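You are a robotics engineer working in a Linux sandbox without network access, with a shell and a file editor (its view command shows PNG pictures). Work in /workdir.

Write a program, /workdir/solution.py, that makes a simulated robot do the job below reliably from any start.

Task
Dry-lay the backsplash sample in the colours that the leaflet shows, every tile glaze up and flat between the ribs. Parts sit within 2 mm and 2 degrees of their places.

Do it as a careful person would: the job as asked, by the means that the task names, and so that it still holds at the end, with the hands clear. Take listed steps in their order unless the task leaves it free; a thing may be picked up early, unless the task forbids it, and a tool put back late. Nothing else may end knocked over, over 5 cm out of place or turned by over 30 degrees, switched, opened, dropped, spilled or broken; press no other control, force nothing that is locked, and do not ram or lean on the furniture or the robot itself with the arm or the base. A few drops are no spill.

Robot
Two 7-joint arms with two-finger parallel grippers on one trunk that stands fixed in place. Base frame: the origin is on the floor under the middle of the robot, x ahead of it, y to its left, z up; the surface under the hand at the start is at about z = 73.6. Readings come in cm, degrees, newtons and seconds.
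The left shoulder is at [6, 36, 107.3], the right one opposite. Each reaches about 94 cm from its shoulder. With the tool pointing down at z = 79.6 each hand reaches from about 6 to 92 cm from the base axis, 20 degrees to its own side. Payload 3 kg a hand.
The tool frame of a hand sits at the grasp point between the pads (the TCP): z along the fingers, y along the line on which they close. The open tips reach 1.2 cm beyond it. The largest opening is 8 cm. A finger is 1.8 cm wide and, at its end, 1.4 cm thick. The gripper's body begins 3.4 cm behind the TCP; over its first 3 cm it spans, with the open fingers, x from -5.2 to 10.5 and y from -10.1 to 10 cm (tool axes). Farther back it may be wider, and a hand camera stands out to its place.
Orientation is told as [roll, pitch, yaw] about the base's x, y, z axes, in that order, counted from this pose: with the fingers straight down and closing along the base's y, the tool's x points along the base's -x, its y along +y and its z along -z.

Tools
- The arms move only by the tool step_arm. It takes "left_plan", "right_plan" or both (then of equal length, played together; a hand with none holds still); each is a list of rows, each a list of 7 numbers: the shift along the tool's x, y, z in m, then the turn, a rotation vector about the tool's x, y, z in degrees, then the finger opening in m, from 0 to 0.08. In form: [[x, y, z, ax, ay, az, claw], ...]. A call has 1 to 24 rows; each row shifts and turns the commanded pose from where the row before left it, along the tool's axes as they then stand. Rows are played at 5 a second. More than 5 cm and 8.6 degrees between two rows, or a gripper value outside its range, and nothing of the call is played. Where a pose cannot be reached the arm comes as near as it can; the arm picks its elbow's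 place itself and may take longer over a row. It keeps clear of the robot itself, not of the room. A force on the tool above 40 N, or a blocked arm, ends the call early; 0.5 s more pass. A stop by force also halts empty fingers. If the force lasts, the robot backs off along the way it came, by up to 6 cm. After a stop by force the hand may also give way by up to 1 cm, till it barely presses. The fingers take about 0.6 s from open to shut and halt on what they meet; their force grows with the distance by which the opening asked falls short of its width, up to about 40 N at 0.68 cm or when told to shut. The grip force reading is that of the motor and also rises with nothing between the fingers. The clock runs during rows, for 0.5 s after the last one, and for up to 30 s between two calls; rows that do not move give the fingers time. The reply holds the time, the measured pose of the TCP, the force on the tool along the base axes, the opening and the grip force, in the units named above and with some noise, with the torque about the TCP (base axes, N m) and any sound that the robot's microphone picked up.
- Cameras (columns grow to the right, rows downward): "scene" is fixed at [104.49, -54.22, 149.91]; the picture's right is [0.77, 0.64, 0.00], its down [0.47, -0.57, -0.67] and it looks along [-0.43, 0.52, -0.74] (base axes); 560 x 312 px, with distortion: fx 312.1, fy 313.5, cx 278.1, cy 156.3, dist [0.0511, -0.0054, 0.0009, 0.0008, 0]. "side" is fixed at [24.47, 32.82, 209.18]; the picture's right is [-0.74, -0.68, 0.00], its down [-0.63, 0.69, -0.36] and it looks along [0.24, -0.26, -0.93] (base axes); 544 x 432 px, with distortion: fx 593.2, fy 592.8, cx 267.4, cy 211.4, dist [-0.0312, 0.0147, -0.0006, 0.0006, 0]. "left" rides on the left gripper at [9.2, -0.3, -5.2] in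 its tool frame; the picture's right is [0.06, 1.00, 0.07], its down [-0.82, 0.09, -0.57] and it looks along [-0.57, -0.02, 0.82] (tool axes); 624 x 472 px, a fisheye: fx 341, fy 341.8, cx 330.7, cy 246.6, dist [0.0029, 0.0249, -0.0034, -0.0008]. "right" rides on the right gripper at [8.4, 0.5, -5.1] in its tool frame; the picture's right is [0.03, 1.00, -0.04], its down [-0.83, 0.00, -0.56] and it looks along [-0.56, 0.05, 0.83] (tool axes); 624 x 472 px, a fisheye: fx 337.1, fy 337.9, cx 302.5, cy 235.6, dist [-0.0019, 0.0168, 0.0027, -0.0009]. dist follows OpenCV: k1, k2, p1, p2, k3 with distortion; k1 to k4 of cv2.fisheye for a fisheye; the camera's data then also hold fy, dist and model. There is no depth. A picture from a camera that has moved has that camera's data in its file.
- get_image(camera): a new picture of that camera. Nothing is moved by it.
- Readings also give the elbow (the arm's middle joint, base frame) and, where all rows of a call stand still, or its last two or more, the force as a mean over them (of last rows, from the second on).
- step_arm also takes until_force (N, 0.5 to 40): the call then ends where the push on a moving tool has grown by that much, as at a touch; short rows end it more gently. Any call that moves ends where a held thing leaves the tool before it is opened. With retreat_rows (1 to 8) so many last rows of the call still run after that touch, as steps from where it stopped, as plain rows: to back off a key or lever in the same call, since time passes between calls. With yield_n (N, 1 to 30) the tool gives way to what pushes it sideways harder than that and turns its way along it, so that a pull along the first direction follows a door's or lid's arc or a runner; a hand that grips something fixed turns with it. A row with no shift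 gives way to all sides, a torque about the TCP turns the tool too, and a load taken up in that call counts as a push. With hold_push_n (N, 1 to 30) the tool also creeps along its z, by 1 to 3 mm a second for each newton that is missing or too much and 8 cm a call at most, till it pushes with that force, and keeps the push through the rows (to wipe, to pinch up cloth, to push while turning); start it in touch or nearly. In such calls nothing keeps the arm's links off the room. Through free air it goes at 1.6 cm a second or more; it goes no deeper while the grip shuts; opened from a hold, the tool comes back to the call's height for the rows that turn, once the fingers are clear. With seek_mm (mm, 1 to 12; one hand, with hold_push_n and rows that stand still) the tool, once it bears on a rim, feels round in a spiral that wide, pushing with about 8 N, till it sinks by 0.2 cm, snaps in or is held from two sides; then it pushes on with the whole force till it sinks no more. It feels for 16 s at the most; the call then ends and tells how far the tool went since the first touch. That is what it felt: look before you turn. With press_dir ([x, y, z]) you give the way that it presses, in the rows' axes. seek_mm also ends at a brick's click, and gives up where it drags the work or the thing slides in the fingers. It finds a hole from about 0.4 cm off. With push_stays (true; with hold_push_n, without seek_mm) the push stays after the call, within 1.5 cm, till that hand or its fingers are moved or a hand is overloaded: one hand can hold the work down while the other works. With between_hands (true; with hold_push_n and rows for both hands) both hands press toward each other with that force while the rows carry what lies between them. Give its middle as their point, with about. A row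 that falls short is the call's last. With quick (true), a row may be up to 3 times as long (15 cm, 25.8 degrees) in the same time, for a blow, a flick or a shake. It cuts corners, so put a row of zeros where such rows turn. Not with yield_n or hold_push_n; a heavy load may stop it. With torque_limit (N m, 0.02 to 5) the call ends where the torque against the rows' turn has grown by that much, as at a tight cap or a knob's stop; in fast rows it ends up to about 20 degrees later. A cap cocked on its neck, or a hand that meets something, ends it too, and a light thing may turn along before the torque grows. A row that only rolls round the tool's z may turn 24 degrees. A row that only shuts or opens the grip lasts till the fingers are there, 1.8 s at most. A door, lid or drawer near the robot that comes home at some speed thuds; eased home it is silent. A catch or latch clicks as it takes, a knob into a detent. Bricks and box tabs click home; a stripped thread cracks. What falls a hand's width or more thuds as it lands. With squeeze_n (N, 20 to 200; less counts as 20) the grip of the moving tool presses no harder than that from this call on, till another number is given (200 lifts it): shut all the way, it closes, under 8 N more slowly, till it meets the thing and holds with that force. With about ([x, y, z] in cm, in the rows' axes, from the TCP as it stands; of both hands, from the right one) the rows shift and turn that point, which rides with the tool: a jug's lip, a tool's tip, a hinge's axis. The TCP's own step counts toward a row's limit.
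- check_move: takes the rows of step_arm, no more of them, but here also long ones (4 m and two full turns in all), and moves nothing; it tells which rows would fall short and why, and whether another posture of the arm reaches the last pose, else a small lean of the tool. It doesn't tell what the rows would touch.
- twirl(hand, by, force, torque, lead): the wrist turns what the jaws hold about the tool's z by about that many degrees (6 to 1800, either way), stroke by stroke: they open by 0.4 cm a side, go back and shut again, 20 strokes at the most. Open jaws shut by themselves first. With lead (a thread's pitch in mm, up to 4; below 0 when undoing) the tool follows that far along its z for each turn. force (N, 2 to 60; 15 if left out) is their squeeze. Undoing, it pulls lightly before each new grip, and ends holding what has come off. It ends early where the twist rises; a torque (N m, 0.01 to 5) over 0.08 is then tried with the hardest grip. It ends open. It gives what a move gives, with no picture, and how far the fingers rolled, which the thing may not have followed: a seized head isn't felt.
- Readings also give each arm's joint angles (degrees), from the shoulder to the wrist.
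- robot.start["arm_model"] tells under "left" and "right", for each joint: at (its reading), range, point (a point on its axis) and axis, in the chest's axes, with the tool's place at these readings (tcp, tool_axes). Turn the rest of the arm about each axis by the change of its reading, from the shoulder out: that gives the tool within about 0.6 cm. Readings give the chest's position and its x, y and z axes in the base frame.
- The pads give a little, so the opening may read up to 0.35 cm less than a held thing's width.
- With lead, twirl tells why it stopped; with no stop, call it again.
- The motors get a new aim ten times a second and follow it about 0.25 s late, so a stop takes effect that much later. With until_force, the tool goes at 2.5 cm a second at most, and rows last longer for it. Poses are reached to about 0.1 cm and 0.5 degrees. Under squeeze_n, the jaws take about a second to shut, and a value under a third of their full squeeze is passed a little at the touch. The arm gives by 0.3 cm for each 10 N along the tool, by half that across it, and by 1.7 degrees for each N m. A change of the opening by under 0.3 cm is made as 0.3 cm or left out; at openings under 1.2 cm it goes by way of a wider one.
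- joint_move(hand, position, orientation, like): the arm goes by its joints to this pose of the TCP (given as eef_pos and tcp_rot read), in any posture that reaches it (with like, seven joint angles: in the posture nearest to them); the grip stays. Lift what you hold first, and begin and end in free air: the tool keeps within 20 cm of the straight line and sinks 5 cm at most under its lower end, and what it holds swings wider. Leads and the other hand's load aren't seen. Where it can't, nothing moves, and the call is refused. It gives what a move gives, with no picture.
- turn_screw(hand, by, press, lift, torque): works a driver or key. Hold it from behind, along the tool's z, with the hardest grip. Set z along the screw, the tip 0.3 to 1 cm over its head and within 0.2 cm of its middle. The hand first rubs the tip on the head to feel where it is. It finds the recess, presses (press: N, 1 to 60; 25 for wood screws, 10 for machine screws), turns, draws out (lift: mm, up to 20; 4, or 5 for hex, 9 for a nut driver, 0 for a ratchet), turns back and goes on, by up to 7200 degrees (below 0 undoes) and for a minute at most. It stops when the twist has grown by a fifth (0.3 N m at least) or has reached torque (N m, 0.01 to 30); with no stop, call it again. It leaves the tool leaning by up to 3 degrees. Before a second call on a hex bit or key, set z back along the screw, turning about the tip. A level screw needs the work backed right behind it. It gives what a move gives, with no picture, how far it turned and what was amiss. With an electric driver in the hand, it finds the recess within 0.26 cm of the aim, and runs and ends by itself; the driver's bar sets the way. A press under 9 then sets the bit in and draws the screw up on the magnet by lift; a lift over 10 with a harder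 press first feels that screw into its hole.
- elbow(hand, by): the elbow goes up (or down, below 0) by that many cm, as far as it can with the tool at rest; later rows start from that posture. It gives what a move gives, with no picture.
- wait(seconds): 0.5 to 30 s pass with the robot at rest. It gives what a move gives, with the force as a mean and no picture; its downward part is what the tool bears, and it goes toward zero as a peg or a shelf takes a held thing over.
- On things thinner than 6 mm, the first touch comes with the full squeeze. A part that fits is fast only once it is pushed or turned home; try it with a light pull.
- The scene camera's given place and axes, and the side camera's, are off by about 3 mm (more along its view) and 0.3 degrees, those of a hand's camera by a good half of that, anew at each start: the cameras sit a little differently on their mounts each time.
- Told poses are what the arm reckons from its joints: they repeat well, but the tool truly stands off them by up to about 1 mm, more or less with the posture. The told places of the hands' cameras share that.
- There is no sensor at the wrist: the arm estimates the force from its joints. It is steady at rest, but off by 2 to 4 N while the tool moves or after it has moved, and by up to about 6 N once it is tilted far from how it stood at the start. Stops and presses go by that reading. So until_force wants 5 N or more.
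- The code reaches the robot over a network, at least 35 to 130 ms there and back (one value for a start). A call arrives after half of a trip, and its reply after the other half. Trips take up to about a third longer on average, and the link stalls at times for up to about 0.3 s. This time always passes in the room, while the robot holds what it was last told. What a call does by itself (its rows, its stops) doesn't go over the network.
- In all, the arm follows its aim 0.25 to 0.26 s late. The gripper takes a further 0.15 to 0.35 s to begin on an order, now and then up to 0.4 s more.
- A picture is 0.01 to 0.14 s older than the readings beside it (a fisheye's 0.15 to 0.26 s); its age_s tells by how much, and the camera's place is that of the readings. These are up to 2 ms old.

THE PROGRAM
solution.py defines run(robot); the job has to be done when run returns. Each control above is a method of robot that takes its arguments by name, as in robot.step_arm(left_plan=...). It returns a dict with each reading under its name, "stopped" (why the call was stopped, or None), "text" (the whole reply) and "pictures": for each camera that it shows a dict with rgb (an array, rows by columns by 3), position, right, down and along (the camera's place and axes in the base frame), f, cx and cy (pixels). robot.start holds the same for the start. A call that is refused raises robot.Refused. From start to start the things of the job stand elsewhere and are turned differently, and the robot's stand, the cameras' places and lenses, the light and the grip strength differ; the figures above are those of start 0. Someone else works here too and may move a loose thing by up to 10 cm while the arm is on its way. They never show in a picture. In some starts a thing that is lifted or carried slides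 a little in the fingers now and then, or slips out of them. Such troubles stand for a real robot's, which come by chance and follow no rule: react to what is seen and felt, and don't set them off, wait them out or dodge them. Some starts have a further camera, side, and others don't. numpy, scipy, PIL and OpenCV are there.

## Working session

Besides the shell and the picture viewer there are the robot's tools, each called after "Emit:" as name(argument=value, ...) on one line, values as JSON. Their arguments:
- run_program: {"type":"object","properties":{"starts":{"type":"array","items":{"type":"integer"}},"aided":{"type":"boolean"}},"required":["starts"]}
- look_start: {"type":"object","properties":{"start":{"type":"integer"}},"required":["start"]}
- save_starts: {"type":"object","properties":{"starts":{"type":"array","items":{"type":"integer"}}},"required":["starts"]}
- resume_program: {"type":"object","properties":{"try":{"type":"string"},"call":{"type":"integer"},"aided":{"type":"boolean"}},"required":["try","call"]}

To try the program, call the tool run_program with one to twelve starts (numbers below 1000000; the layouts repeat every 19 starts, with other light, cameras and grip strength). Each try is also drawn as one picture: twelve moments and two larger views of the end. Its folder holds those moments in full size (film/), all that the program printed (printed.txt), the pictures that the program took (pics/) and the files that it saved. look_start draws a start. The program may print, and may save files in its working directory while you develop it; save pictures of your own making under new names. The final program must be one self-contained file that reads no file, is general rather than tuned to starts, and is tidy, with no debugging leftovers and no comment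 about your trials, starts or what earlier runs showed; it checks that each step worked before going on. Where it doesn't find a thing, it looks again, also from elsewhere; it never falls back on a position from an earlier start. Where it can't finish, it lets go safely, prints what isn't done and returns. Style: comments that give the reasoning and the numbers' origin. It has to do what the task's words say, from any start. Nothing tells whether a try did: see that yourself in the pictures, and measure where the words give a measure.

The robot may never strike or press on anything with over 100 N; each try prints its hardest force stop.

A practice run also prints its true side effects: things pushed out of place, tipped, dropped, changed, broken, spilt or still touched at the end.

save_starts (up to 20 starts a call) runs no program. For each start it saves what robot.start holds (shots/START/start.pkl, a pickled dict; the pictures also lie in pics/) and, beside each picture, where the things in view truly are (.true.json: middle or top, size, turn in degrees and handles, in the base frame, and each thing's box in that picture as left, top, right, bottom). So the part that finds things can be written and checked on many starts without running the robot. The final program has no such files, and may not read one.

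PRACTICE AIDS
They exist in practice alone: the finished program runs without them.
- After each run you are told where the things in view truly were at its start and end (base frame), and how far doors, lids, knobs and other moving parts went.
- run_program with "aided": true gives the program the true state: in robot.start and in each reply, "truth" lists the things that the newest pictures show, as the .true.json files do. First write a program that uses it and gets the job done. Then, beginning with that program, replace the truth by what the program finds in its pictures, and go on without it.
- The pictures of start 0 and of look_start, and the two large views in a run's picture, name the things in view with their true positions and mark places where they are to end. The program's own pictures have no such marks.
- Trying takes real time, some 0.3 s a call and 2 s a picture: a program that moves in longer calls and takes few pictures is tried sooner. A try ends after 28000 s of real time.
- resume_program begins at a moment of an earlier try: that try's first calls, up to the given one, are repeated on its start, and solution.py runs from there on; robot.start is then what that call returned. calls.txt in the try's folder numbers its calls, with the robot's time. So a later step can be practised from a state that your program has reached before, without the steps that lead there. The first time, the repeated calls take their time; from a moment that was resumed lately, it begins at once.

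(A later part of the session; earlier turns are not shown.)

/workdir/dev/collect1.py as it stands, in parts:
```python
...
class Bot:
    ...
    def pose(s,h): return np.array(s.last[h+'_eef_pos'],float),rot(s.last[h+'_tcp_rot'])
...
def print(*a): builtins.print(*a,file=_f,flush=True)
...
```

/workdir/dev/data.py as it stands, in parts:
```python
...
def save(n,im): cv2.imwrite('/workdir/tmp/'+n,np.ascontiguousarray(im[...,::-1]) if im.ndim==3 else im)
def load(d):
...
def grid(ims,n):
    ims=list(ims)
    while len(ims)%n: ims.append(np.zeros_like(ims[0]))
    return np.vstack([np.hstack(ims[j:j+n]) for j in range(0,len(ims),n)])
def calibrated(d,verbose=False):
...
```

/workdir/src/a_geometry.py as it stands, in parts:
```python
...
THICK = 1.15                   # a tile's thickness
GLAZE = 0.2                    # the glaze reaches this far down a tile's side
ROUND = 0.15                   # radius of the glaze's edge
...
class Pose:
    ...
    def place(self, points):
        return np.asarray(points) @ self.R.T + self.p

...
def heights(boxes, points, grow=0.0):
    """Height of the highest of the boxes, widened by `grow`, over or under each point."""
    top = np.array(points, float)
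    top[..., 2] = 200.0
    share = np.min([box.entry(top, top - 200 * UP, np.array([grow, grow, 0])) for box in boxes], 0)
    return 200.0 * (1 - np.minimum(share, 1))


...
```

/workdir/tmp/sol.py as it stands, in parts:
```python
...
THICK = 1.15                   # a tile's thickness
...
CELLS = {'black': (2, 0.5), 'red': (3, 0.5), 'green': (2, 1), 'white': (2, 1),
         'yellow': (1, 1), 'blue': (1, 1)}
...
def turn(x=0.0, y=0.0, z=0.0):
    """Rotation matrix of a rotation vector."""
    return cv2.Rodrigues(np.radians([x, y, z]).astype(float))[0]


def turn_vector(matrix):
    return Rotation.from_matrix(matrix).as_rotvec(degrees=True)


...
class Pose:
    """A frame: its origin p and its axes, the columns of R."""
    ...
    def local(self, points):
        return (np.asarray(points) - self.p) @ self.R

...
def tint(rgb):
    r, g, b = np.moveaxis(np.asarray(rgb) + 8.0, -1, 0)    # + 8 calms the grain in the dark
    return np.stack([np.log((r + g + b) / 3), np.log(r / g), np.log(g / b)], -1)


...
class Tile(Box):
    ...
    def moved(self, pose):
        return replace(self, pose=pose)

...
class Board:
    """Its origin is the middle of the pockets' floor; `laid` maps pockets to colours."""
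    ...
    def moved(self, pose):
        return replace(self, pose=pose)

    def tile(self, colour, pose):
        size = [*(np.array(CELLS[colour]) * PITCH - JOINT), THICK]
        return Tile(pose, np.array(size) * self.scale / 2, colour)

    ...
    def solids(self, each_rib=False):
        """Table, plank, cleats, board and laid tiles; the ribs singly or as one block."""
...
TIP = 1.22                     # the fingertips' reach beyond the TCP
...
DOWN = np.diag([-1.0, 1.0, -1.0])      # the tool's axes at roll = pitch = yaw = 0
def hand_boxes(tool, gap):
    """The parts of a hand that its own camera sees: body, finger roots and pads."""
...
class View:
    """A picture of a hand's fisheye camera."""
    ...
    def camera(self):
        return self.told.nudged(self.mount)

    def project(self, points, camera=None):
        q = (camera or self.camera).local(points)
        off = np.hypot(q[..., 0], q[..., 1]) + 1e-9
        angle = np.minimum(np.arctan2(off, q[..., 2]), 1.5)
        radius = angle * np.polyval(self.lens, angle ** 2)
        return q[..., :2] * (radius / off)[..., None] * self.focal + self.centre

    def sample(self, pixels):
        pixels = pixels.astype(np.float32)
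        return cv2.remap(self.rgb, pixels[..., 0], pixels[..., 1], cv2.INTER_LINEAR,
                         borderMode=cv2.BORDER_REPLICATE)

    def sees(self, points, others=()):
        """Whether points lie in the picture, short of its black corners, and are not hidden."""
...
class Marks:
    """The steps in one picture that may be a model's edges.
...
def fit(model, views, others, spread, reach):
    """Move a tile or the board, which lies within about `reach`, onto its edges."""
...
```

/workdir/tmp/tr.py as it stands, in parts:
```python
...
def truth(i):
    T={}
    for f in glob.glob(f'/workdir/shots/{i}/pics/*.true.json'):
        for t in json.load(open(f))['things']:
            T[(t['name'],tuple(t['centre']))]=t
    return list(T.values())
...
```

```bash
cd /workdir && cat src/c_vision.py dev/data.py dev/t_tiles.py
```

```text
# ------------------------------------------------- fitting models to edges
class View:
    """A picture of a hand's fisheye camera."""

    def __init__(self, picture, mount, hand):
        self.rgb = np.asarray(picture['rgb'], np.float32)
        axes = np.array([picture['right'], picture['down'], picture['along']], float).T
        self.told = Pose(picture['position'], Rotation.from_matrix(axes).as_matrix())
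        self.mount = mount     # the told pose's error; shared with the arm, which refines it
        self.hand = hand       # boxes of the hand, which hide what is behind them
        self.focal = np.array([picture['f'], picture['fy']], float)
        self.centre = np.array([picture['cx'], picture['cy']], float)
        self.lens = [*np.array(picture['dist'], float)[::-1], 1.0]

    @property
    def camera(self):
        return self.told.nudged(self.mount)

    def project(self, points, camera=None):
        q = (camera or self.camera).local(points)
        off = np.hypot(q[..., 0], q[..., 1]) + 1e-9
        angle = np.minimum(np.arctan2(off, q[..., 2]), 1.5)
        radius = angle * np.polyval(self.lens, angle ** 2)
        return q[..., :2] * (radius / off)[..., None] * self.focal + self.centre

    def sample(self, pixels):
        pixels = pixels.astype(np.float32)
        return cv2.remap(self.rgb, pixels[..., 0], pixels[..., 1], cv2.INTER_LINEAR,
                         borderMode=cv2.BORDER_REPLICATE)

    def sees(self, points, others=()):
        """Whether points lie in the picture, short of its black corners, and are not hidden."""
        pixels, eye = self.project(points), self.camera.p
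        size = np.array(self.rgb.shape[1::-1])
        seen = ((pixels > 6) & (pixels < size - 7)).all(-1)
        seen &= np.linalg.norm((pixels - self.centre) / self.focal, axis=-1) < 0.98
        for box in self.hand:
            seen &= np.isinf(box.entry(eye, points, 0.2))
        for box in others:
            seen &= np.isinf(box.entry(eye, points, 0.08))
        return seen


class Marks:
    """The steps in one picture that may be a model's edges.

    Each edge point gets a profile across the edge, averaged over 0.6 cm along
    it, and keeps that profile's four best steps within `reach`.
    """

    def __init__(self, view, model, others, reach):
        pose, eye = model.pose, view.camera.p
        points, along, change = model.edges(pose.local(eye))
        ends = pose.place(points[:, None] + along[:, None] * np.linspace(-0.3, 0.3, 7)[:, None])
        seen = view.sees(ends[:, ::3], others).all(1)
        self.view, self.points, self.along = view, points[seen], along[seen]
        line = view.project(ends[seen])
        self.pixels = line[:, 3]
        self.normals = unit(line[:, 6] - line[:, 0]) @ [[0, 1], [-1, 0]]
        self.zoom = view.focal[0] / np.linalg.norm(ends[seen, 3] - eye, axis=1)    # pixels per cm
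        self.offsets = self.strength = np.zeros((0, 4))
        if seen.any():
            self.find_steps(line, change[seen], reach * self.zoom + 2)

    def find_steps(self, line, change, reach):
        last = np.ceil(reach.max()) + 4
        across = np.arange(-last, last + 0.1, 0.5)
        pixels = line[:, :, None] + self.normals[:, None, None] * across[:, None]
        rgb = self.view.sample(pixels.reshape(len(line), -1, 2)).reshape(len(line), 7, -1, 3).mean(1)
        slope = gaussian_filter1d(rgb, 1.6, axis=1, order=1)
        # A change of hue counts more than one of brightness, which glints and shadows also make.
        slope += 1.5 * (slope - slope.mean(2, keepdims=True))
        step = np.linalg.norm(slope, axis=2)
        before, after = np.roll(step, 1, 1), np.roll(step, -1, 1)
        peak = (step > before) & (step >= after) & (abs(across) < reach[:, None])
        place = across + 0.25 * (after - before) / np.maximum(2 * step - before - after, 1e-6)
        contrast = step / (gaussian_filter1d(rgb.mean(2), 5, axis=1) + 20)
        weights = np.array([1, 2, 2])
        met = unit(gaussian_filter1d(tint(rgb), 2.5, axis=1, order=1) * weights)
        alike = ramp((met * unit(change * weights)[:, None]).sum(2), -0.1, 0.4)
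        strength = peak * alike * np.tanh(np.maximum(contrast - 0.012, 0) / 0.06)    # grain makes 0.01
        best = np.argsort(-strength, 1)[:, :4]
        self.offsets = np.take_along_axis(np.where(peak, place, 1e3), best, 1)
        self.strength = np.take_along_axis(strength, best, 1)

    def shift(self, pose, scale=1.0, camera=None):
        """How many pixels each edge point moves across its edge for another pose."""
        pixels = self.view.project(pose.place(self.points * scale), camera)
        return ((pixels - self.pixels) * self.normals).sum(1)


def align(marks, shifts, x, spread, reach):
    """Find the parameters x with which shifts(x) puts the edge points on marked steps.

    Each point is shared softly among its steps, within a window that narrows
    from `reach` to a third of it, so that the points agree on one pose and
    stray steps drop out.  `spread` is how far x is expected to lie from zero.
    Returns x, its covariance and for each point how well it sits on a step.
    """
    offsets, strength, zoom = (np.concatenate([getattr(m, name) for m in marks])
                               for name in ('offsets', 'strength', 'zoom'))
    now = shifts(x)
    slopes = np.array([(shifts(x + 1e-3 * e) - now) / 1e-3 for e in np.eye(len(x))]).T
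    prior, move = np.diag(1 / np.square(spread)), np.zeros(len(x))
    for window in np.geomspace(reach / 2, reach / 6, 8):
        miss = offsets - (now + slopes @ move)[:, None]
        width = np.maximum(window * zoom, 0.8)[:, None]
        share = strength ** 2 * np.exp(-0.5 * (miss / width) ** 2)
        share /= share.sum(1, keepdims=True) + 0.15
        # Points of one edge err together, so none counts for better than a pixel.
        share /= np.maximum(width / 2, 1) ** 2
        firmness = slopes.T @ (slopes * share.sum(1)[:, None]) + prior
        move += np.linalg.solve(firmness, slopes.T @ (share * miss).sum(1) - prior @ (x + move))
    miss = offsets - (now + slopes @ move)[:, None]
    near = ramp(abs(miss) / np.maximum(0.05 * zoom, 1.0)[:, None], 2, 1)
    return x + move, np.linalg.inv(firmness), (ramp(strength, 0, 0.35) * near).max(1)


@dataclass
class Fit:
    model: object
    support: float             # share of the edge points in view that sit on a step
    count: int                 # number of edge points in view
    covariance: np.ndarray


def fit(model, views, others, spread, reach):
    """Move a tile or the board, which lies within about `reach`, onto its edges."""
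    start, x = model.pose, np.zeros(6)
    for window in np.geomspace(reach, 0.1, 3 if reach > 0.3 else 2):
        marks = [Marks(view, model, others, window) for view in views]
        x, covariance, sits = align(
            marks, lambda y: np.concatenate([m.shift(start.nudged(y)) for m in marks]), x, spread, window)
        model = model.moved(start.nudged(x))
    return Fit(model, sits.sum() / max(len(sits), 8), len(sits), covariance)


def calibrate(board, views):
    """Fit the board's pose and scale and the error of the camera's mount to one arm's views.

    The mount's error (about 0.3 cm and 0.3 degrees) turns with the hand while
    the board stays, so views from several sides tell them apart.  Only their
    heights can't be told apart: the board's is kept as it was felt.
    """
    mount, start, x = views[0].mount, board, np.zeros(13)
    spread = [1, 1, 0.005, 0.05, 0.05, 2, 0.03] + [0.3] * 6
    for window in (0.9, 0.5, 0.25, 0.12, 0.1):
        marks = [Marks(view, board, (), window) for view in views]
        stretch = start.scale / board.scale
        x, _, sits = align(marks, lambda y: np.concatenate(
            [m.shift(start.pose.nudged(y), stretch * (1 + y[6]), m.view.told.nudged(y[7:])) for m in marks]),
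            x, spread, window)
        board = Board(start.pose.nudged(x), start.scale * (1 + x[6]), start.laid)
        mount[:] = x[7:]
    return board, sits.sum() / max(len(sits), 100)


import sys,pickle,glob,types,os
import numpy as np, cv2
np.set_printoptions(precision=2,suppress=True,linewidth=200)
src=''.join(open(f).read() for f in sorted(glob.glob('/workdir/src/[a-z]_*.py')))
open('/workdir/tmp/sol.py','w').write(src); sys.path.insert(0,'/workdir/tmp')
import sol as S
from sol import *
def save(n,im): cv2.imwrite('/workdir/tmp/'+n,np.ascontiguousarray(im[...,::-1]) if im.ndim==3 else im)
def load(d):
    L=pickle.load(open(f'/workdir/runs/{d}/log.pkl','rb')); out=[]; M={'left':np.zeros(6),'right':np.zeros(6)}
    for t,r in L:
        if 'time_s' in r: last=r
        if t=='start': continue
        for h,p in r['pictures'].items():
            if h not in M: continue
            tool=Pose(last[h+'_eef_pos'],Rotation.from_euler('xyz',last[h+'_tcp_rot'],degrees=True).as_matrix()@DOWN)
            v=View(p,M[h],hand_boxes(tool,last[h+'_finger_gap'])); v.tag=t; v.h=h; v.tool=tool; v.gap=last[h+'_finger_gap']; v.truth=r['truth']; out.append(v)
    touch=[r for t,r in L if t=='touch']
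    return out,M,{h:r[h+'_eef_pos'][2]-TIP for h,r in zip(M,touch)}
def draw(v,models,others=(),z=2):
    im=cv2.resize(v.rgb.astype(np.uint8),None,fx=z,fy=z,interpolation=cv2.INTER_CUBIC)
    for m in models:
        k=Marks(v,m,others,0.1)
        for p,n,o,s in zip(k.pixels,k.normals,k.offsets,k.strength):
            good=((abs(o)<1.5)&(s>.15)).any(); t=np.array([-n[1],n[0]])*2.5
            cv2.line(im,tuple(np.int32(((p-t+.5)*z-.5)*16)),tuple(np.int32(((p+t+.5)*z-.5)*16)),(0,255,255) if good else (255,0,255),1,cv2.LINE_AA,4)
    return im[::-1,::-1]
def grid(ims,n):
    ims=list(ims)
    while len(ims)%n: ims.append(np.zeros_like(ims[0]))
    return np.vstack([np.hstack(ims[j:j+n]) for j in range(0,len(ims),n)])
def calibrated(d,verbose=False):
    V,M,floor=load(d)
    B=[q for v in V for q in v.truth if 'ribbed' in q['name']][0]
    out={}
    for h in M:
        b0=Board(Pose([B['centre'][0]+.2,B['centre'][1]-.2,floor[h]],turn(z=B['yaw']+91)),B['size'][0]/31.3*1.01,{})
        vs=[v for v in V if v.h==h and v.tag in('cal',)]
        b,sup=calibrate(b0,vs); out[h]=b
        if verbose:
            print(d,h,'sup %.2f'%sup,b.pose.p-[*B['centre'][:2],B['foot_top_z'][1]-.5],'yaw %.2f'%(b.pose.yaw-B['yaw']-90),'tilt %.2f'%b.pose.tilt,'size %.2f'%(b.scale*31.3),B['size'][0],M[h])
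            if verbose>1:
              for v in vs:
                f=fit(b,[v],(),[.2,.2,.2,.3,.3,.3],.2); e=b.pose.inverse()@f.model.pose
                print('    ',e.p*10,turn_vector(e.R),'%.2f'%f.support,f.count)
    return V,out
import sys,time,re; sys.path.insert(0,'/workdir/dev')
from data import *
OLD=[('black',1.75,2),('black',1.75,0),('black',1.75,-2),('yellow',0,1.5),('green',1,1),('white',.5,2.5),('white',-.5,.5),('green',-1,2),('blue',0,-1.5),('green',.5,-.5),('white',1,-2),('green',-.5,-2.5),('white',-1,-1),('red',-1.75,1.5),('red',-1.75,-1.5)]
def near(v,col,p): 
    c=[q for q in v.truth if col in q['name'] and 'tile' in q['name']]
    return min(c,key=lambda q:np.linalg.norm(np.array(q['centre'][:2])-p[:2])) if c else None
six=lambda e:np.r_[e.p*10,turn_vector(e.R)]
F=lambda a:' '.join('%5.1f'%x for x in a)
FLIP=Pose(R=DOWN)
ims=[]
for st in map(int,sys.argv[1:]):
    V,B=calibrated(f'006_start{st}'); laid={}
    for k,(col,u,w) in enumerate(OLD):
        vs={re.sub(r'\d','',v.tag):v for v in V if re.fullmatch(r'[a-z]+%d'%k,v.tag)}
        if 'after' not in vs: continue
        pk=[p for p in POCKETS if p[:2]==(u,w)][0]
        v=vs['pre']; b=B[v.h]; b.laid=laid; q=near(v,col,v.tool.p)
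        t0=b.tile(col,Pose([*q['centre'][:2],b.pose.p[2]+(THICK/2-1.2)*b.scale],turn(z=q['yaw'])))
        f=fit(t0.moved(t0.pose.nudged([.2,-.2,0,0,0,2])),[v],(),[.5,.5,.2,.3,.3,5],.6)
        line=f'{st} {k:2d} {col[:3]} {v.h[0]} pre {F(six(t0.pose.inverse()@f.model.pose)[[0,1,2,5]])} {f.support:.2f}'
        if vs['low'].gap<1: print(line); continue
        for tag in ('hover','low'):
            v=vs[tag]; nom=v.tool@Pose([0,0,TIP-.3+t0.half[2]],DOWN)
            f=fit(t0.moved(nom),[v],(),[.3,.05,.2,.7,4,.5],.3); e=six(nom.inverse()@f.model.pose)
            g=fit(b,[v],b.laid_tiles()+[f.model],[.3,.3,.1,.15,.15,.7],.4); e2=six(b.seat(pk).inverse()@g.model.seat(pk))
            line+=f' |{tag[0]} {F(e)} {f.support:.2f} B {F(e2[[0,1,2,5]])} {g.support:.2f} {g.count:3d}'
            if tag=='hover': ims.append(draw(v,[f.model],(),1.5)[:520,150:790])
        v=vs['after']; s=g.model.seat(pk); f=fit(t0.moved(s),[v],b.solids(True),[.2,.2,.3,5,3,2],.4)
        print(line,'|a',F(six(s.inverse()@f.model.pose)),'%.2f'%f.support,near(v,col,s.p)['tilt'])
        laid[pk]=col
save('a.png',grid([ims[i] for i in (0,1,2,4,7,13)],3))
```

```bash
cd /workdir && cat dev/collect1.py; cat tmp/tr.py; nproc; free -g
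```

```text
import numpy as np, pickle, time
from scipy.spatial.transform import Rotation as Rot
R0=np.diag([-1.,1.,-1.])
def rot(rpy): return Rot.from_euler('xyz',rpy,degrees=True).as_matrix()@R0
class Bot:
    def __init__(s,robot):
        s.r=robot; s.last=robot.start; s.log=[('start',robot.start)]
        s.gap={h:min(8.0,robot.start[h+'_finger_gap']) for h in('left','right')}
    def pose(s,h): return np.array(s.last[h+'_eef_pos'],float),rot(s.last[h+'_tcp_rot'])
    def rows(s,h,p,R,gap,step=4.0,turn=8.0):
        p0,Ra=s.pose(h)
        rv=Rot.from_matrix(Ra.T@R).as_rotvec(degrees=True)
        n=int(max(1,np.ceil(np.linalg.norm(p-p0)/step),np.ceil(np.linalg.norm(rv)/turn)))
        out=[]
        for i in range(n):
            Ri=Ra@Rot.from_rotvec(rv*i/n,degrees=True).as_matrix()
            out.append([*(Ri.T@(p-p0)/n/100),*(rv/n),gap/100])
        return out
    def go(s,h,p,rpy=None,gap=None,tag='',step=4.0,settle=1,**kw):
        if gap is not None: s.gap[h]=gap
        R=s.pose(h)[1] if rpy is None else rot(rpy)
        rows=s.rows(h,np.array(p,float),R,s.gap[h],step)+[[0]*6+[s.gap[h]/100]]*settle
        rows=[[float(v) for v in r] for r in rows]
        for i in range(0,len(rows),24):
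            t=time.time()
            s.last=s.r.step_arm(**{h+'_plan':rows[i:i+24]},**kw)
        L=s.last
        print(tag,h,np.round(p,2),rpy,'->',L['time_s'],L[h+'_eef_pos'],L[h+'_tcp_rot'],'F',L[h+'_ft_force'],'gap',L[h+'_finger_gap'],L[h+'_finger_force'],L['stopped'],list(L['pictures']),round(time.time()-t,1))
        s.log.append((tag,L))
        return L
    def img(s,c,tag=''):
        t=time.time()
        L=s.r.get_image(camera=c); s.log.append((tag,L)); print('img',c,tag,round(time.time()-t,1)); return L
    def save(s,n='log.pkl'):
        pickle.dump([(t,{k:(v if k!='pictures' else {c:dict(p) for c,p in v.items()}) for k,v in L.items()}) for t,L in s.log],open(n,'wb'))
    def rel(s,h,d,w=(0,0,0),n=1,still=0,tag='',gap=None,**kw):
        if gap is not None: s.gap[h]=gap
        R=s.pose(h)[1]
        rows=[[*(R.T@np.array(d,float)/100/n),*(R.T@np.array(w,float)/n),s.gap[h]/100]]*n+[[0]*6+[s.gap[h]/100]]*still
        rows=[[float(v) for v in r] for r in rows]
        L=s.last=s.r.step_arm(**{h+'_plan':rows},**kw)
        print(tag,h,'rel',d,w,kw,'->',L['time_s'],L[h+'_eef_pos'],L[h+'_tcp_rot'],'F',L[h+'_ft_force'],L[h+'_wrist_torque'],'gap',L[h+'_finger_gap'],L[h+'_finger_force'],L['stopped'],[k for k in L if 'sound' in k])
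        s.log.append((tag,L)); return L
import builtins
_f=open('detail.txt','w')
def print(*a): builtins.print(*a,file=_f,flush=True)
say=builtins.print
POCK=[('black',1.75,2,90),('black',1.75,0,90),('black',1.75,-2,90),
('yellow',0,1.5,0),('green',1,1,90),('white',.5,2.5,0),('white',-.5,.5,0),('green',-1,2,90),
('blue',0,-1.5,0),('green',.5,-.5,0),('white',1,-2,90),('green',-.5,-2.5,0),('white',-1,-1,90),
('red',-1.75,1.5,90),('red',-1.75,-1.5,90)]
def run(robot):
    b=Bot(robot)
    try: work(robot,b)
    finally: b.save()
def work(robot,b):
    SG={'left':1,'right':-1}
    for h in SG:
        b.go(h,[58,17*SG[h],104],[0,0,0],settle=2); L=b.img(h,'first')
        B=[t for t in L['truth'] if 'board' in t['name']]
        if B: board=B[0]
    c=np.array(board['centre'][:2]); a=board['yaw']+90; s=board['size'][0]/31.3; z0=board['foot_top_z'][0]
    Rb=Rot.from_euler('z',a,degrees=True).as_matrix()
    W=lambda x,y,z: Rb@[x,y,z]+[*c,z0]
    park=lambda h: b.go(h,[45,38*SG[h],98],[0,0,0])
    park('right')
    tiles={}; floor={}
    for h,g in SG.items():
        for tag,p,r in [('survey',(3,27*g,24),(0,0,0)),('survey',(8,16*g,22),(0,0,0)),('leaf',(13,3*g,27),(0,-33,0)),('cal',(0,3*g,14),(0,0,0)),('cal',(0,0,12),(0,0,-90*g)),('cal',(-2,3*g,10),(0,0,-170*g)),('cal',(-2,6*g,6),(0,0,-90*g)),('cal',(0,3*g,6),(0,0,0))]:
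            b.go(h,W(*p),[r[0],r[1],r[2]+a],settle=2); L=b.img(h,tag)
            for t in L['truth']:
                if 'tile' in t['name']: tiles[(t['name'],round(t['centre'][0]/3),round(t['centre'][1]/3))]=t
        b.go(h,W(-5*s,[0,10,-5][g]*s,3.6),[0,0,a],gap=0); L=b.rel(h,[0,0,-2],n=12,until_force=6,tag='touch'); floor[h]=L[h+'_eef_pos'][2]
        b.rel(h,[0,0,8],n=2,gap=8); park(h)
    tiles=list(tiles.values()); cur=None
    for k,(col,u,v,pa) in enumerate(POCK):
        P=W(u*5*s,v*5*s,0)
        opts=[(max(np.hypot(*(np.array(t['centre'][:2])-[6,36*g])),np.hypot(*(P[:2]-[6,36*g]))),i,h) for i,t in enumerate(tiles) if col in t['name'] for h,g in SG.items()]
        if not opts or min(opts)[0]>79.3: continue
        _,i,h=min(opts); t=tiles.pop(i); g=SG[h]
        if cur and cur!=h: park(cur)
        cur=h
        near=lambda L,p: min([q for q in L['truth'] if q['name']==t['name']] or [dict(t,centre=[0,0,0])],key=lambda q:np.linalg.norm(np.array(q['centre'][:2])-p[:2]))
        for _ in range(3):
            yaw=(t['yaw']+45)%90-45 if 'square' in t['name'] else (t['yaw']+45*g+90)%180-90-45*g
            T=np.array(t['centre']); top=t['foot_top_z'][1]
            b.go(h,[*T[:2],z0+7],[0,0,yaw],gap=8,settle=2); L=b.img(h,f'pre{k}')
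            t2=near(L,T)
            if np.linalg.norm(np.array(t2['centre'])-T)<0.25: break
            say('MOVED',t,t2); t=t2
        if t['centre'][0]==0: continue
        zg=floor[h]-0.04-0.3+(0 if abs(t['foot_top_z'][0]-z0)<.15 else t['foot_top_z'][0]-z0)
        b.go(h,[*T[:2],zg+0.7],[0,0,yaw],gap=t['size'][1]+0.35)
        b.go(h,[*T[:2],zg],[0,0,yaw],until_force=6,settle=0)
        if b.last['stopped']: say(k,'blocked',round(b.pose(h)[0][2]-zg,2))
        L=b.rel(h,[0,0,0],gap=0,tag='shut'); d=zg+.3-b.pose(h)[0][2]
        def inhand(tag):
            L=b.img(h,tag); p,R=b.pose(h); q=near(L,p)
            return [float(x) for x in np.round(R.T@(np.array(q['centre'])-p),1)],q['tilt']
        b.go(h,[*T[:2],floor[h]+2.8],[0,0,yaw],settle=2); st=[b.last['stopped']]; i1=inhand(f'held{k}')
        ya=a-g*pa
        b.go(h,[*P[:2],floor[h]+2.8],[0,0,ya],settle=2); st.append(b.last['stopped']); i2=inhand(f'hover{k}')
        b.go(h,[*P[:2],floor[h]+1.65*s-d+0.15],[0,0,ya],until_force=6); st.append(b.last['stopped']);i3=inhand(f'low{k}')
        b.go(h,[*P[:2],floor[h]+1.15*s],[0,0,ya],until_force=6); i4=inhand(f'in{k}')
        if any(st) or np.abs(np.array(i1[0])-i2[0]).max()>.15 or i1[1] or i2[1]: say(k,col,h,'d',round(d,2),i1,i2,i3,[x and x[:110] for x in st],b.last[h+'_finger_gap'])
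        b.rel(h,[0,0,0],gap=t['size'][1]+0.6)
        b.go(h,[*P[:2],z0+7],[0,0,ya],settle=2); L=b.img(h,f'after{k}'); q=near(L,P)
        print('RESULT',k,col,d,i1,i2,i3,i4,q)
import json,glob,pickle,collections
def truth(i):
    T={}
    for f in glob.glob(f'/workdir/shots/{i}/pics/*.true.json'):
        for t in json.load(open(f))['things']:
            T[(t['name'],tuple(t['centre']))]=t
    return list(T.values())
if __name__=='__main__':
  for i in range(19):
    T=truth(i)
    d=pickle.load(open(f'shots/{i}/start.pkl','rb'))
    b=[t for t in T if 'board' in t['name']][0]
    c=collections.Counter((t['name'].replace(' tile',''),tuple(t['size'])) for t in T if t is not b)
    print(i,len(T),b['centre'],b['size'],b['yaw'],b['foot_top_z'],d['left_eef_pos'],d['right_eef_pos'],set(t['tilt'] for t in T))
    print('   ',' '.join(f"{n}x{k[0]}{k[1]}" for k,n in sorted(c.items())))
2
               total        used        free      shared  buff/cache   available
Mem:               3           0           3           0           0           3
Swap:              0           0           0
```

View /workdir/start0/pics/000_scene.png

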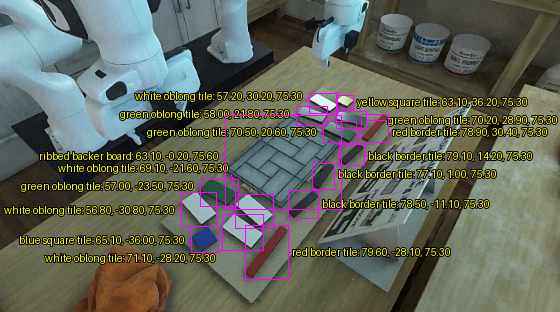

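```bash
cd /workdir && cat > tmp/v1.py <<'E'
import sys; sys.path.insert(0,'/workdir/dev')
from data import *
V,M,fl=load('006_start10')
ims=[v.rgb.astype(np.uint8)[::-1,::-1] for v in V if v.tag in('first','survey')]
save('a.png',grid(ims,3))
E
python tmp/v1.py; ls runs/006_start10 shots/3 shots/3/pics; du -sh runs shots; df -h .
```

```text
runs/006_start10:
calls.txt
detail.txt
film
film.png
log.pkl
pics
printed.txt
solution.py

shots/3:
pics
start.pkl

shots/3/pics:
000_left.json
000_left.png
000_left.true.json
000_right.json
000_right.png
000_right.true.json
000_scene.json
000_scene.png
000_scene.true.json
000_side.json
000_side.png
000_side.true.json
818M	runs
142M	shots
Filesystem      Size  Used Avail Use% Mounted on
/dev/vda        252G  2.4G   79G   3% /
```

View /workdir/tmp/a.png

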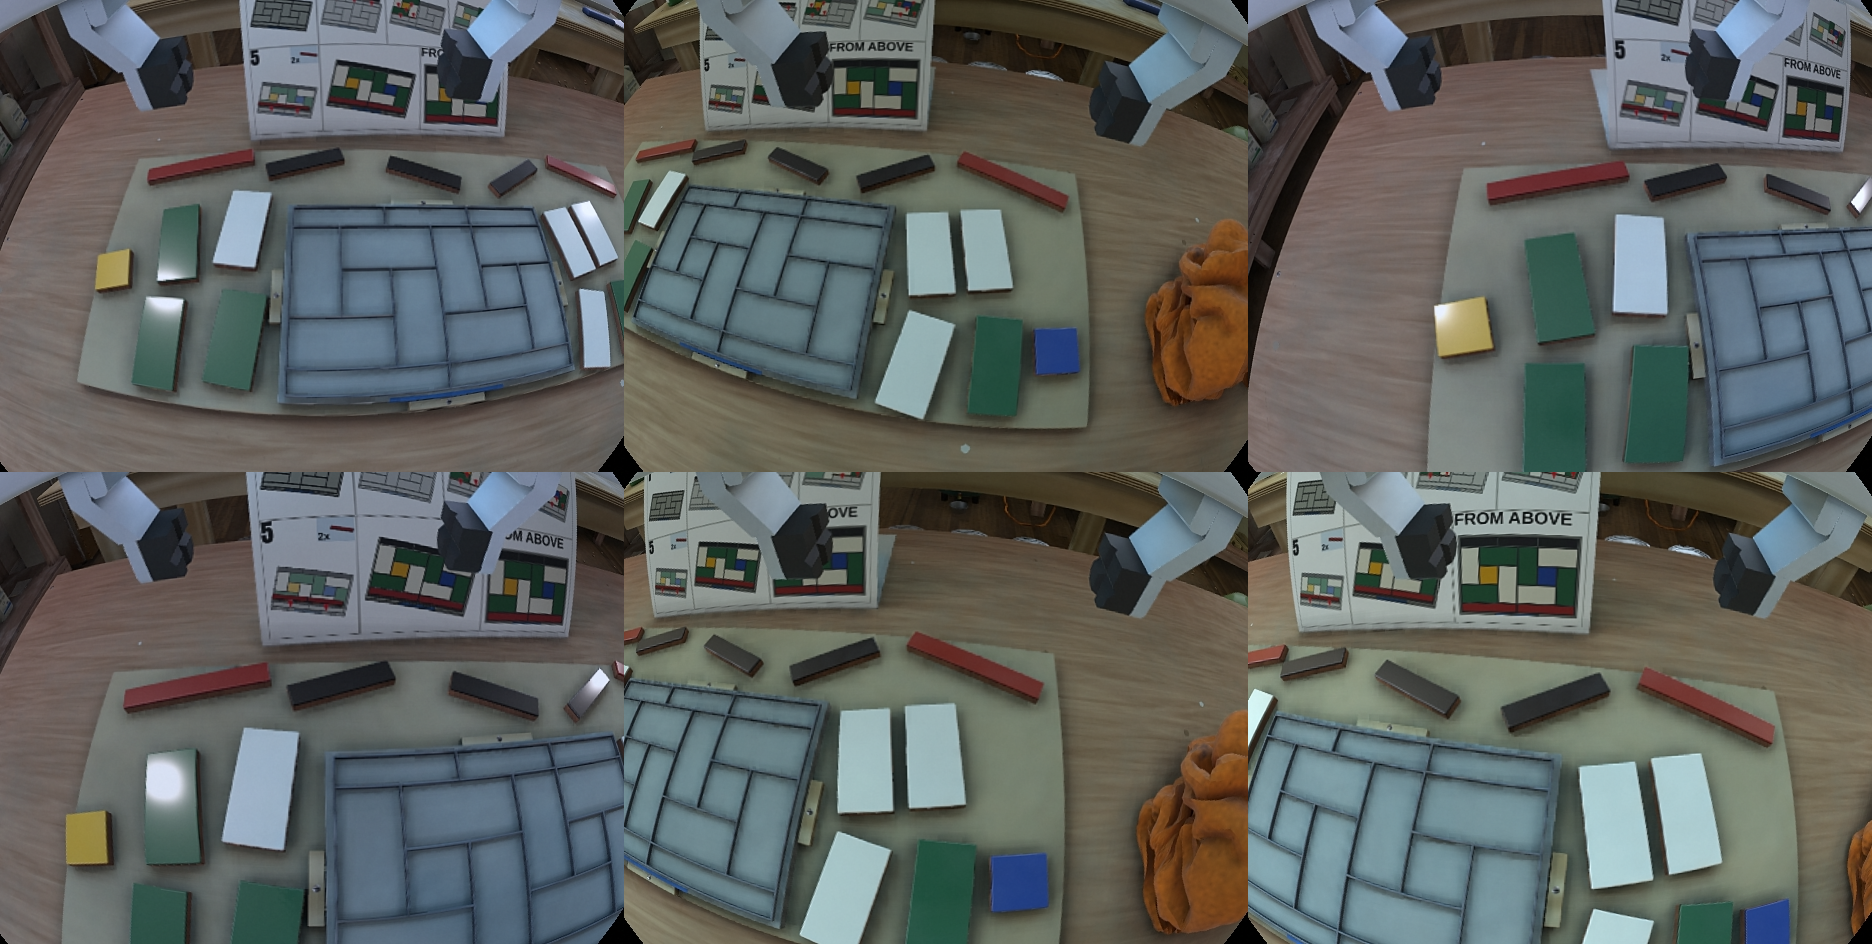

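```bash
cd /workdir && cat > tmp/v1.py <<'E'
import sys; sys.path.insert(0,'/workdir/dev')
from data import *
V,M,fl=load('006_start14')
print([v.tag for v in V])
ims=[v.rgb.astype(np.uint8)[::-1,::-1] for t in ('hover3','hover4','hover13','pre3','after4','after13') for v in V if v.tag==t]
V,M,fl=load('006_start10')
ims+=[v.rgb.astype(np.uint8)[::-1,::-1] for t in ('hover0','hover13','after0','after13','after8') for v in V if v.tag==t]
save('a.png',grid(ims[:9],3))
E
python tmp/v1.py
```

```text
['first', 'first', 'survey', 'survey', 'leaf', 'cal', 'cal', 'cal', 'cal', 'cal', 'survey', 'survey', 'leaf', 'cal', 'cal', 'cal', 'cal', 'cal', 'pre0', 'held0', 'hover0', 'low0', 'in0', 'after0', 'pre3', 'held3', 'hover3', 'low3', 'in3', 'after3', 'pre4', 'held4', 'hover4', 'low4', 'in4', 'after4', 'pre5', 'held5', 'hover5', 'low5', 'in5', 'after5', 'pre6', 'held6', 'hover6', 'low6', 'in6', 'after6', 'pre7', 'held7', 'hover7', 'low7', 'in7', 'after7', 'pre8', 'held8', 'hover8', 'low8', 'in8', 'after8', 'pre9', 'held9', 'hover9', 'low9', 'in9', 'after9', 'pre10', 'held10', 'hover10', 'low10', 'in10', 'after10', 'pre12', 'held12', 'hover12', 'low12', 'in12', 'after12', 'pre13', 'held13', 'hover13', 'low13', 'in13', 'after13']
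```

View /workdir/tmp/a.png

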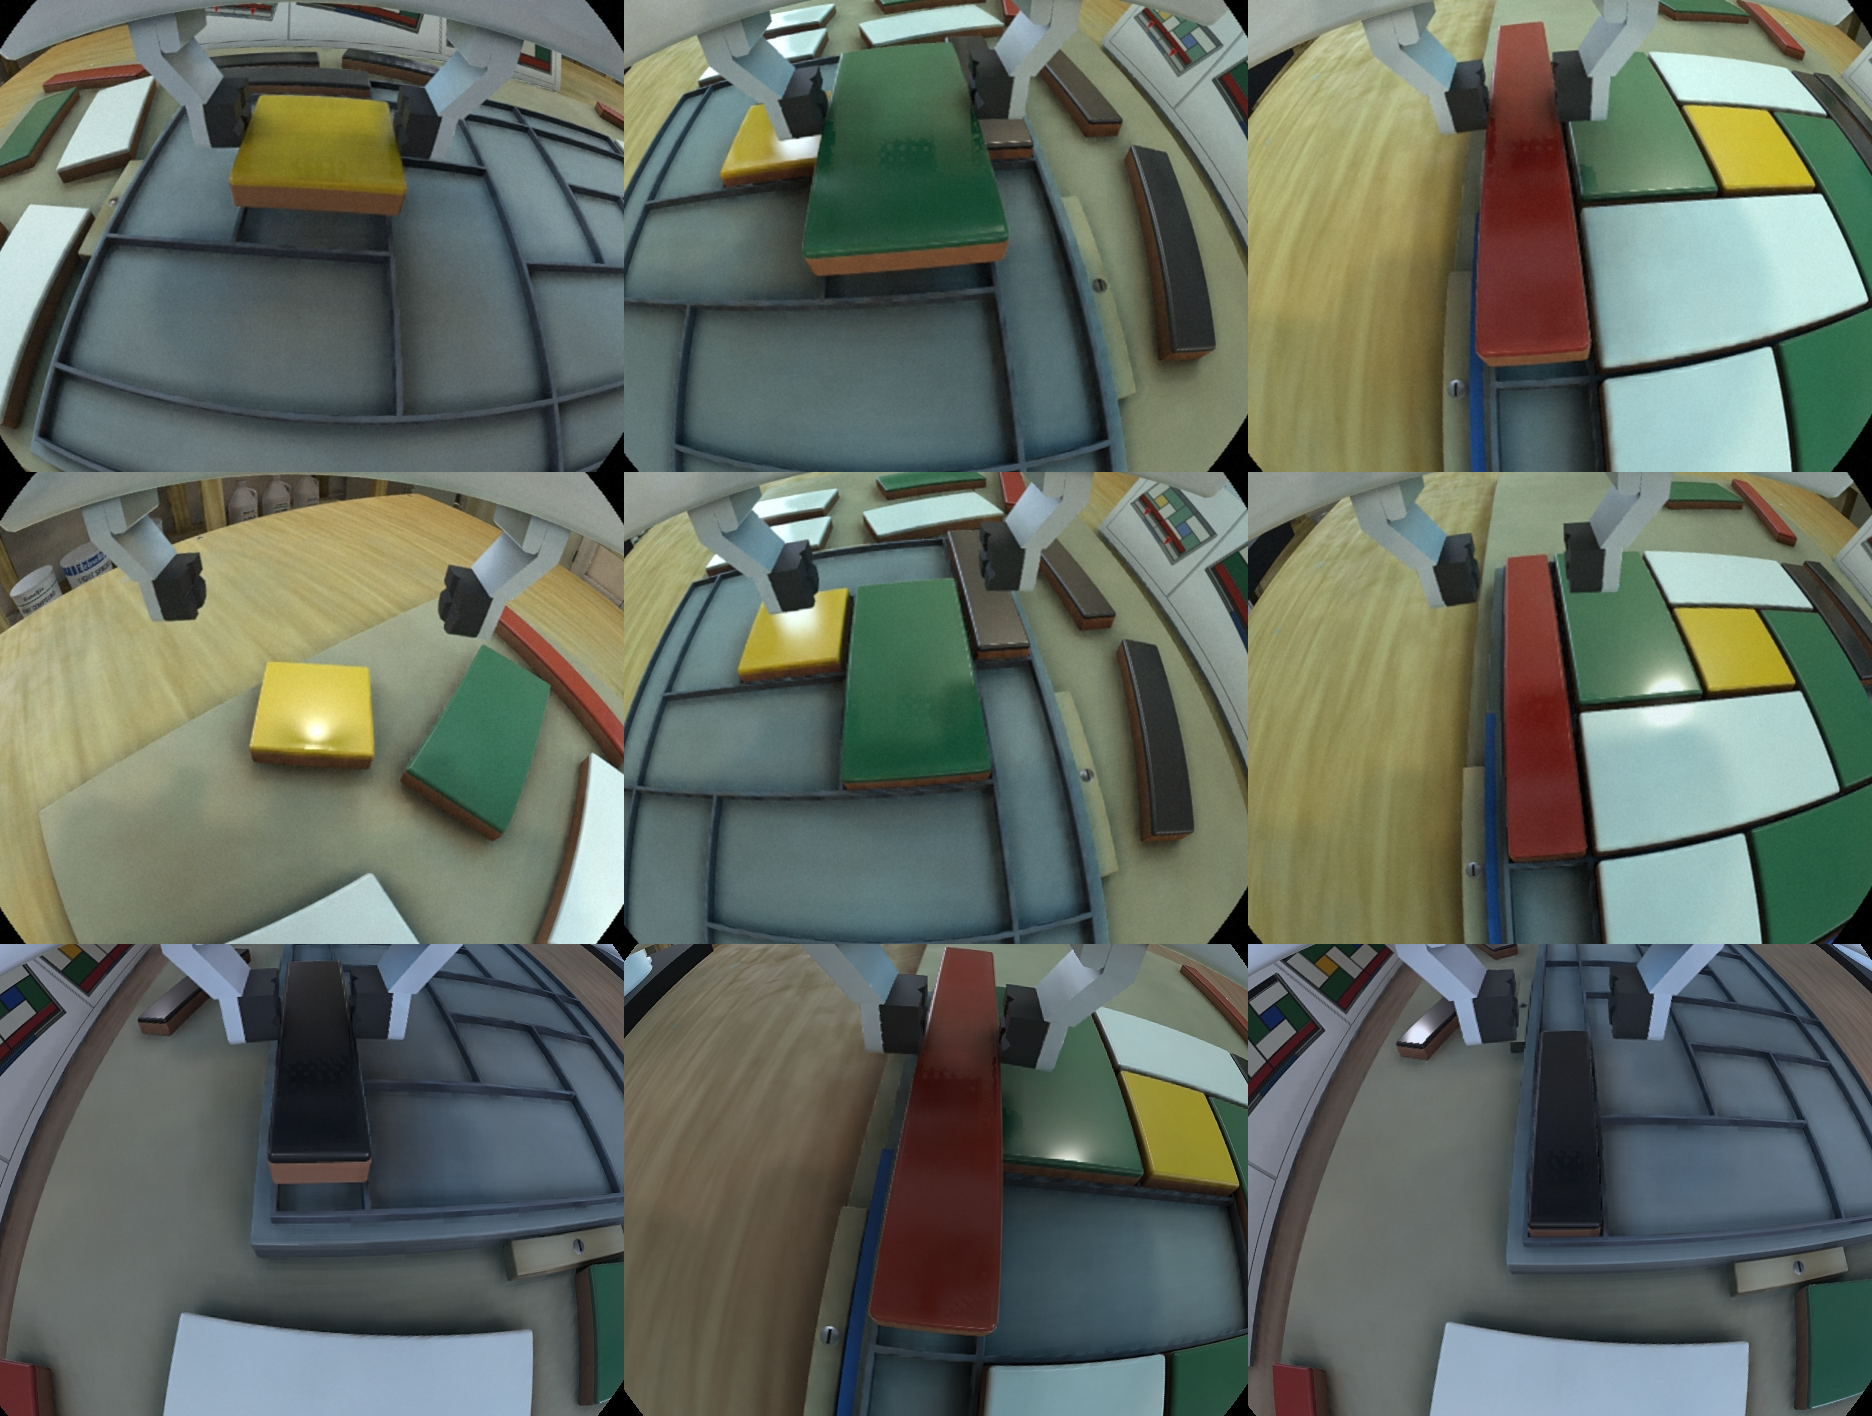

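```bash
cd /workdir && cat > dev/cache.py <<'E'
import sys; sys.path.insert(0,'/workdir/dev')
from data import *
import re
OLD=[('black',1.75,2),('black',1.75,0),('black',1.75,-2),('yellow',0,1.5),('green',1,1),('white',.5,2.5),('white',-.5,.5),('green',-1,2),('blue',0,-1.5),('green',.5,-.5),('white',1,-2),('green',-.5,-2.5),('white',-1,-1),('red',-1.75,1.5),('red',-1.75,-1.5)]
def near(v,col,p): 
    c=[q for q in v.truth if col in q['name'] and 'tile' in q['name']]
    return min(c,key=lambda q:np.linalg.norm(np.array(q['centre'][:2])-p[:2])) if c else None
six=lambda e:np.r_[e.p*10,turn_vector(e.R)]
F=lambda a:' '.join('%5.1f'%x for x in a)
E
cat > dev/t_const.py <<'E'
import sys; sys.path.insert(0,'/workdir/dev')
from cache import *
import collections
from scipy.optimize import least_squares
items=[]
for st in (1,3,10,14,15,17):
    V,B=calibrated(f'006_start{st}')
    for k,(col,u,w) in enumerate(OLD):
        vs={re.sub(r'\d','',v.tag):v for v in V if re.fullmatch(r'[a-z]+%d'%k,v.tag)}
        if 'after' not in vs or vs['low'].gap<1: continue
        v=vs['pre']; b=B[v.h]; q=near(v,col,v.tool.p)
        if near(vs['held'],col,v.tool.p)['tilt']>0: continue
        qh=near(vs['held'],col,v.tool.p)
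        if abs(vs['held'].tool.p[2]-qh['centre'][2]-1.5)>.13: continue
        items.append((st,k,col,b,v,vs['held'],q))
    del V
print(len(items))
def resid(G,Rr,J):
    S.GLAZE,S.ROUND,S.JOINT=G,Rr,J
    out=collections.defaultdict(list)
    for st,k,col,b,v,h,q in items:
        t0=b.tile(col,Pose([*q['centre'][:2],b.pose.p[2]+(THICK/2-1.2)*b.scale],turn(z=q['yaw'])))
        f=fit(t0,[v],(),[.5,.5,.002,.01,.01,5],.3)
        x=h.tool.local(f.model.pose.p)[0]
        nom=h.tool@Pose([x,0,TIP-.3+t0.half[2]],DOWN)
        g=fit(t0.moved(nom),[h],(),[.002,.1,.002,.01,.01,.5],.15)
        for nm,vv,m in(('pre',v,f.model),('held',h,g.model)):
            mk=Marks(vv,m,(),.12)
            eye=m.pose.local(vv.camera.p)
            for p,a,o,s,zm in zip(mk.points,mk.along,mk.offsets[:,0],mk.strength[:,0],mk.zoom):
                if s<.3: continue
                cls='foot' if p[2]<0 else 'glaze' if abs(p[2]-m.half[2]+G)<1e-6 else 'side' if abs(a[0])>.5 else 'far'
                if col in('yellow','blue') and nm=='pre' and cls in('side','far'): continue
                out[nm,cls,col].append(o/zm*10)
    for nm in('pre','held'):
        for cls in('side','far','glaze','foot'):
            print(nm,cls,' '.join('%s %.2f(%.2f,%d)'%(c[:3],np.median(out[nm,cls,c]),np.std(out[nm,cls,c]),len(out[nm,cls,c])) for c in CELLS if out[nm,cls,c]))
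for a in eval(sys.argv[1]): print(a); resid(*a)
E
python dev/t_const.py "[(.2,.15,.3),(.32,.15,.3)]"
```

```text
43
(0.2, 0.15, 0.3)
pre side bla -0.13(0.51,108) red 0.06(0.18,170) gre -0.07(0.30,286) whi 0.15(0.06,264)
pre far bla 0.16(0.35,15) red 0.20(0.43,15) gre 0.16(0.20,65) whi 0.20(0.13,60)
pre glaze bla 0.15(0.46,15) red 1.02(0.63,15) gre 0.17(0.07,65) whi 0.12(0.14,60) yel 0.09(0.35,23) blu 0.27(0.06,15)
pre foot bla -0.18(0.07,15) red -0.02(0.03,3) gre -0.14(0.08,65) whi -0.04(0.11,60) yel -0.13(0.17,25) blu -0.25(0.10,15)
held side bla -0.15(0.26,47) red -0.03(0.25,96) gre 0.06(0.32,165) whi 0.10(0.25,152) yel 0.12(0.09,10) blu 0.14(0.12,6)
held far bla -0.99(0.89,9) red 0.96(1.19,9) gre 0.11(0.42,52) whi 0.06(0.47,52) yel 0.20(0.40,22) blu 0.11(0.48,15)
held glaze bla 0.16(0.74,14) red -0.10(0.60,15) gre 0.67(0.60,65) whi 0.50(0.51,55) yel 0.47(0.69,25) blu 0.22(0.50,15)
held foot bla -0.30(0.44,12) red -0.54(0.55,12) gre 0.03(0.60,65) whi -0.13(0.62,60) yel -0.28(0.27,20) blu -0.55(0.55,15)
(0.32, 0.15, 0.3)
pre side bla -0.13(0.51,108) red 0.06(0.21,170) gre -0.07(0.29,286) whi 0.15(0.06,264)
pre far bla 0.02(0.34,15) red 0.14(0.43,15) gre 0.02(0.20,65) whi 0.06(0.13,60)
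pre glaze bla -0.06(0.47,15) red 1.02(0.60,15) gre -0.04(0.07,65) whi -0.09(0.14,60) yel -0.24(0.52,23) blu -0.08(0.05,15)
pre foot bla 0.02(0.08,15) red 0.06(0.03,3) gre 0.06(0.08,65) whi 0.15(0.11,60) yel 0.02(0.07,25) blu 0.02(0.10,15)
held side bla -0.15(0.26,47) red -0.03(0.26,96) gre 0.06(0.32,165) whi 0.10(0.25,155) yel 0.12(0.09,10) blu 0.14(0.12,6)
held far bla -1.08(0.89,9) red 0.90(1.20,9) gre 0.03(0.42,52) whi -0.03(0.47,52) yel 0.17(0.45,23) blu -0.06(0.49,15)
held glaze bla -0.04(0.71,14) red -0.26(0.62,15) gre 0.17(0.61,65) whi 0.04(0.61,60) yel -0.24(0.33,20) blu -0.37(0.50,15)
held foot bla -0.12(0.45,12) red -0.45(0.55,12) gre 0.22(0.60,65) whi 0.04(0.63,60) yel -0.26(0.60,23) blu -0.32(0.56,15)
```

```bash
cd /workdir && sed -i 's/^GLAZE = 0.2  /GLAZE = 0.31 /' src/a_geometry.py && cat > dev/t_tint.py <<'E'
import sys; sys.path.insert(0,'/workdir/dev'); sys.path.insert(0,'/workdir/tmp')
from cache import *
from tr import truth
import collections
out=collections.defaultdict(list)
for st in sorted(map(int,os.listdir('/workdir/shots'))):
    T=truth(st); d=pickle.load(open(f'/workdir/shots/{st}/start.pkl','rb'))
    B=[q for q in T if 'ribbed' in q['name']][0]
    b=Board(Pose([*B['centre'][:2],B['foot_top_z'][1]-.5],turn(z=B['yaw']+90)),B['size'][0]/31.3,{})
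    tiles=[b.tile(q['name'].split()[0],Pose(q['centre'],turn(z=q['yaw']))) for q in T if q['name'].endswith('tile')]
    for h in('left','right'):
        tool=Pose(d[h+'_eef_pos'],Rotation.from_euler('xyz',d[h+'_tcp_rot'],degrees=True).as_matrix()@DOWN)
        v=View(d['pictures'][h],np.zeros(6),hand_boxes(tool,8))
        g=np.stack(np.meshgrid(np.arange(-25,20.),np.arange(-45,45.),[-1.2]),-1).reshape(-1,3); P=b.pose.place(g)
        H=heights(b.solids()+tiles,P,1.2)-b.pose.p[2]; H0=heights(b.solids(),P,-1.2)-b.pose.p[2]
        ok=v.sees(P)
        col=tint(v.sample(v.project(P)[None])[0])
        pl=ok&(abs(H+1.2)<.2)&(abs(H0+1.2)<.2)
        if pl.sum()<30: continue
        ref=np.median(col[pl],0); out['plank'].append(ref)
        for nm,m in(('table',ok&(H<-2)),('board',ok&(H0>.3))):
            if m.sum()>20: out[nm].append(np.median(col[m],0)-ref)
        for t in tiles:
            p=t.pose.place(np.stack(np.meshgrid(np.linspace(-.7,.7,9),np.linspace(-.4,.4,3),[1]),-1).reshape(-1,3)*t.half)
            if v.sees(p).all(): out[t.colour].append(np.median(tint(v.sample(v.project(p)[None])[0]),0)-ref)
for k,a in out.items(): print(k,len(a),*np.percentile(a,[0,5,50,95,100],axis=0).T)
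E
python dev/t_tint.py
```

```text
Traceback (most recent call last):
  File "/workdir/dev/t_tint.py", line 8, in <module>
    B=[q for q in T if 'ribbed' in q['name']][0]
      ~~~~~~~~~~~~~~~~~~~~~~~~~~~~~~~~~~~~~~~^^^
IndexError: list index out of range
```

```bash
cd /workdir && python - <<'E'
import sys; sys.path.insert(0,'tmp')
from tr import truth
import os
for st in sorted(map(int,os.listdir('shots'))):
    T=truth(st); print(st,len(T),[q['name'] for q in T if 'tile' not in q['name']],end='; ')
E
ls shots/0/pics
```

```text
0 16 ['ribbed backer board']; 1 16 ['ribbed backer board']; 2 16 ['ribbed backer board']; 3 16 ['ribbed backer board']; 4 16 ['ribbed backer board']; 5 16 ['ribbed backer board']; 6 16 ['ribbed backer board']; 7 16 ['ribbed backer board']; 8 16 ['ribbed backer board']; 9 16 ['ribbed backer board']; 10 16 ['orange crew t-shirt']; 11 16 ['ribbed backer board']; 12 16 ['ribbed backer board']; 13 16 ['ribbed backer board']; 14 16 ['ribbed backer board']; 15 16 ['ribbed backer board']; 16 16 ['ribbed backer board']; 17 16 ['orange crew t-shirt']; 18 16 ['ribbed backer board']; 19 16 ['ribbed backer board']; 20 16 ['ribbed backer board']; 21 16 ['ribbed backer board']; 22 16 ['orange crew t-shirt']; 28 16 ['orange crew t-shirt']; 29 16 ['ribbed backer board']; 33 16 ['ribbed backer board']; 34 16 ['ribbed backer board']; 36 16 ['orange crew t-shirt']; 1015 16 ['ribbed backer board']; 5003 16 ['ribbed backer board']; 77777 16 ['orange crew t-shirt']; 123456 16 ['ribbed backer board']; 999999 16 ['orange crew t-shirt']; 000_left.json
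000_left.png
000_left.true.json
000_right.json
000_right.png
000_right.true.json
000_scene.json
000_scene.png
000_scene.true.json
000_side.json
000_side.png
000_side.true.json
```

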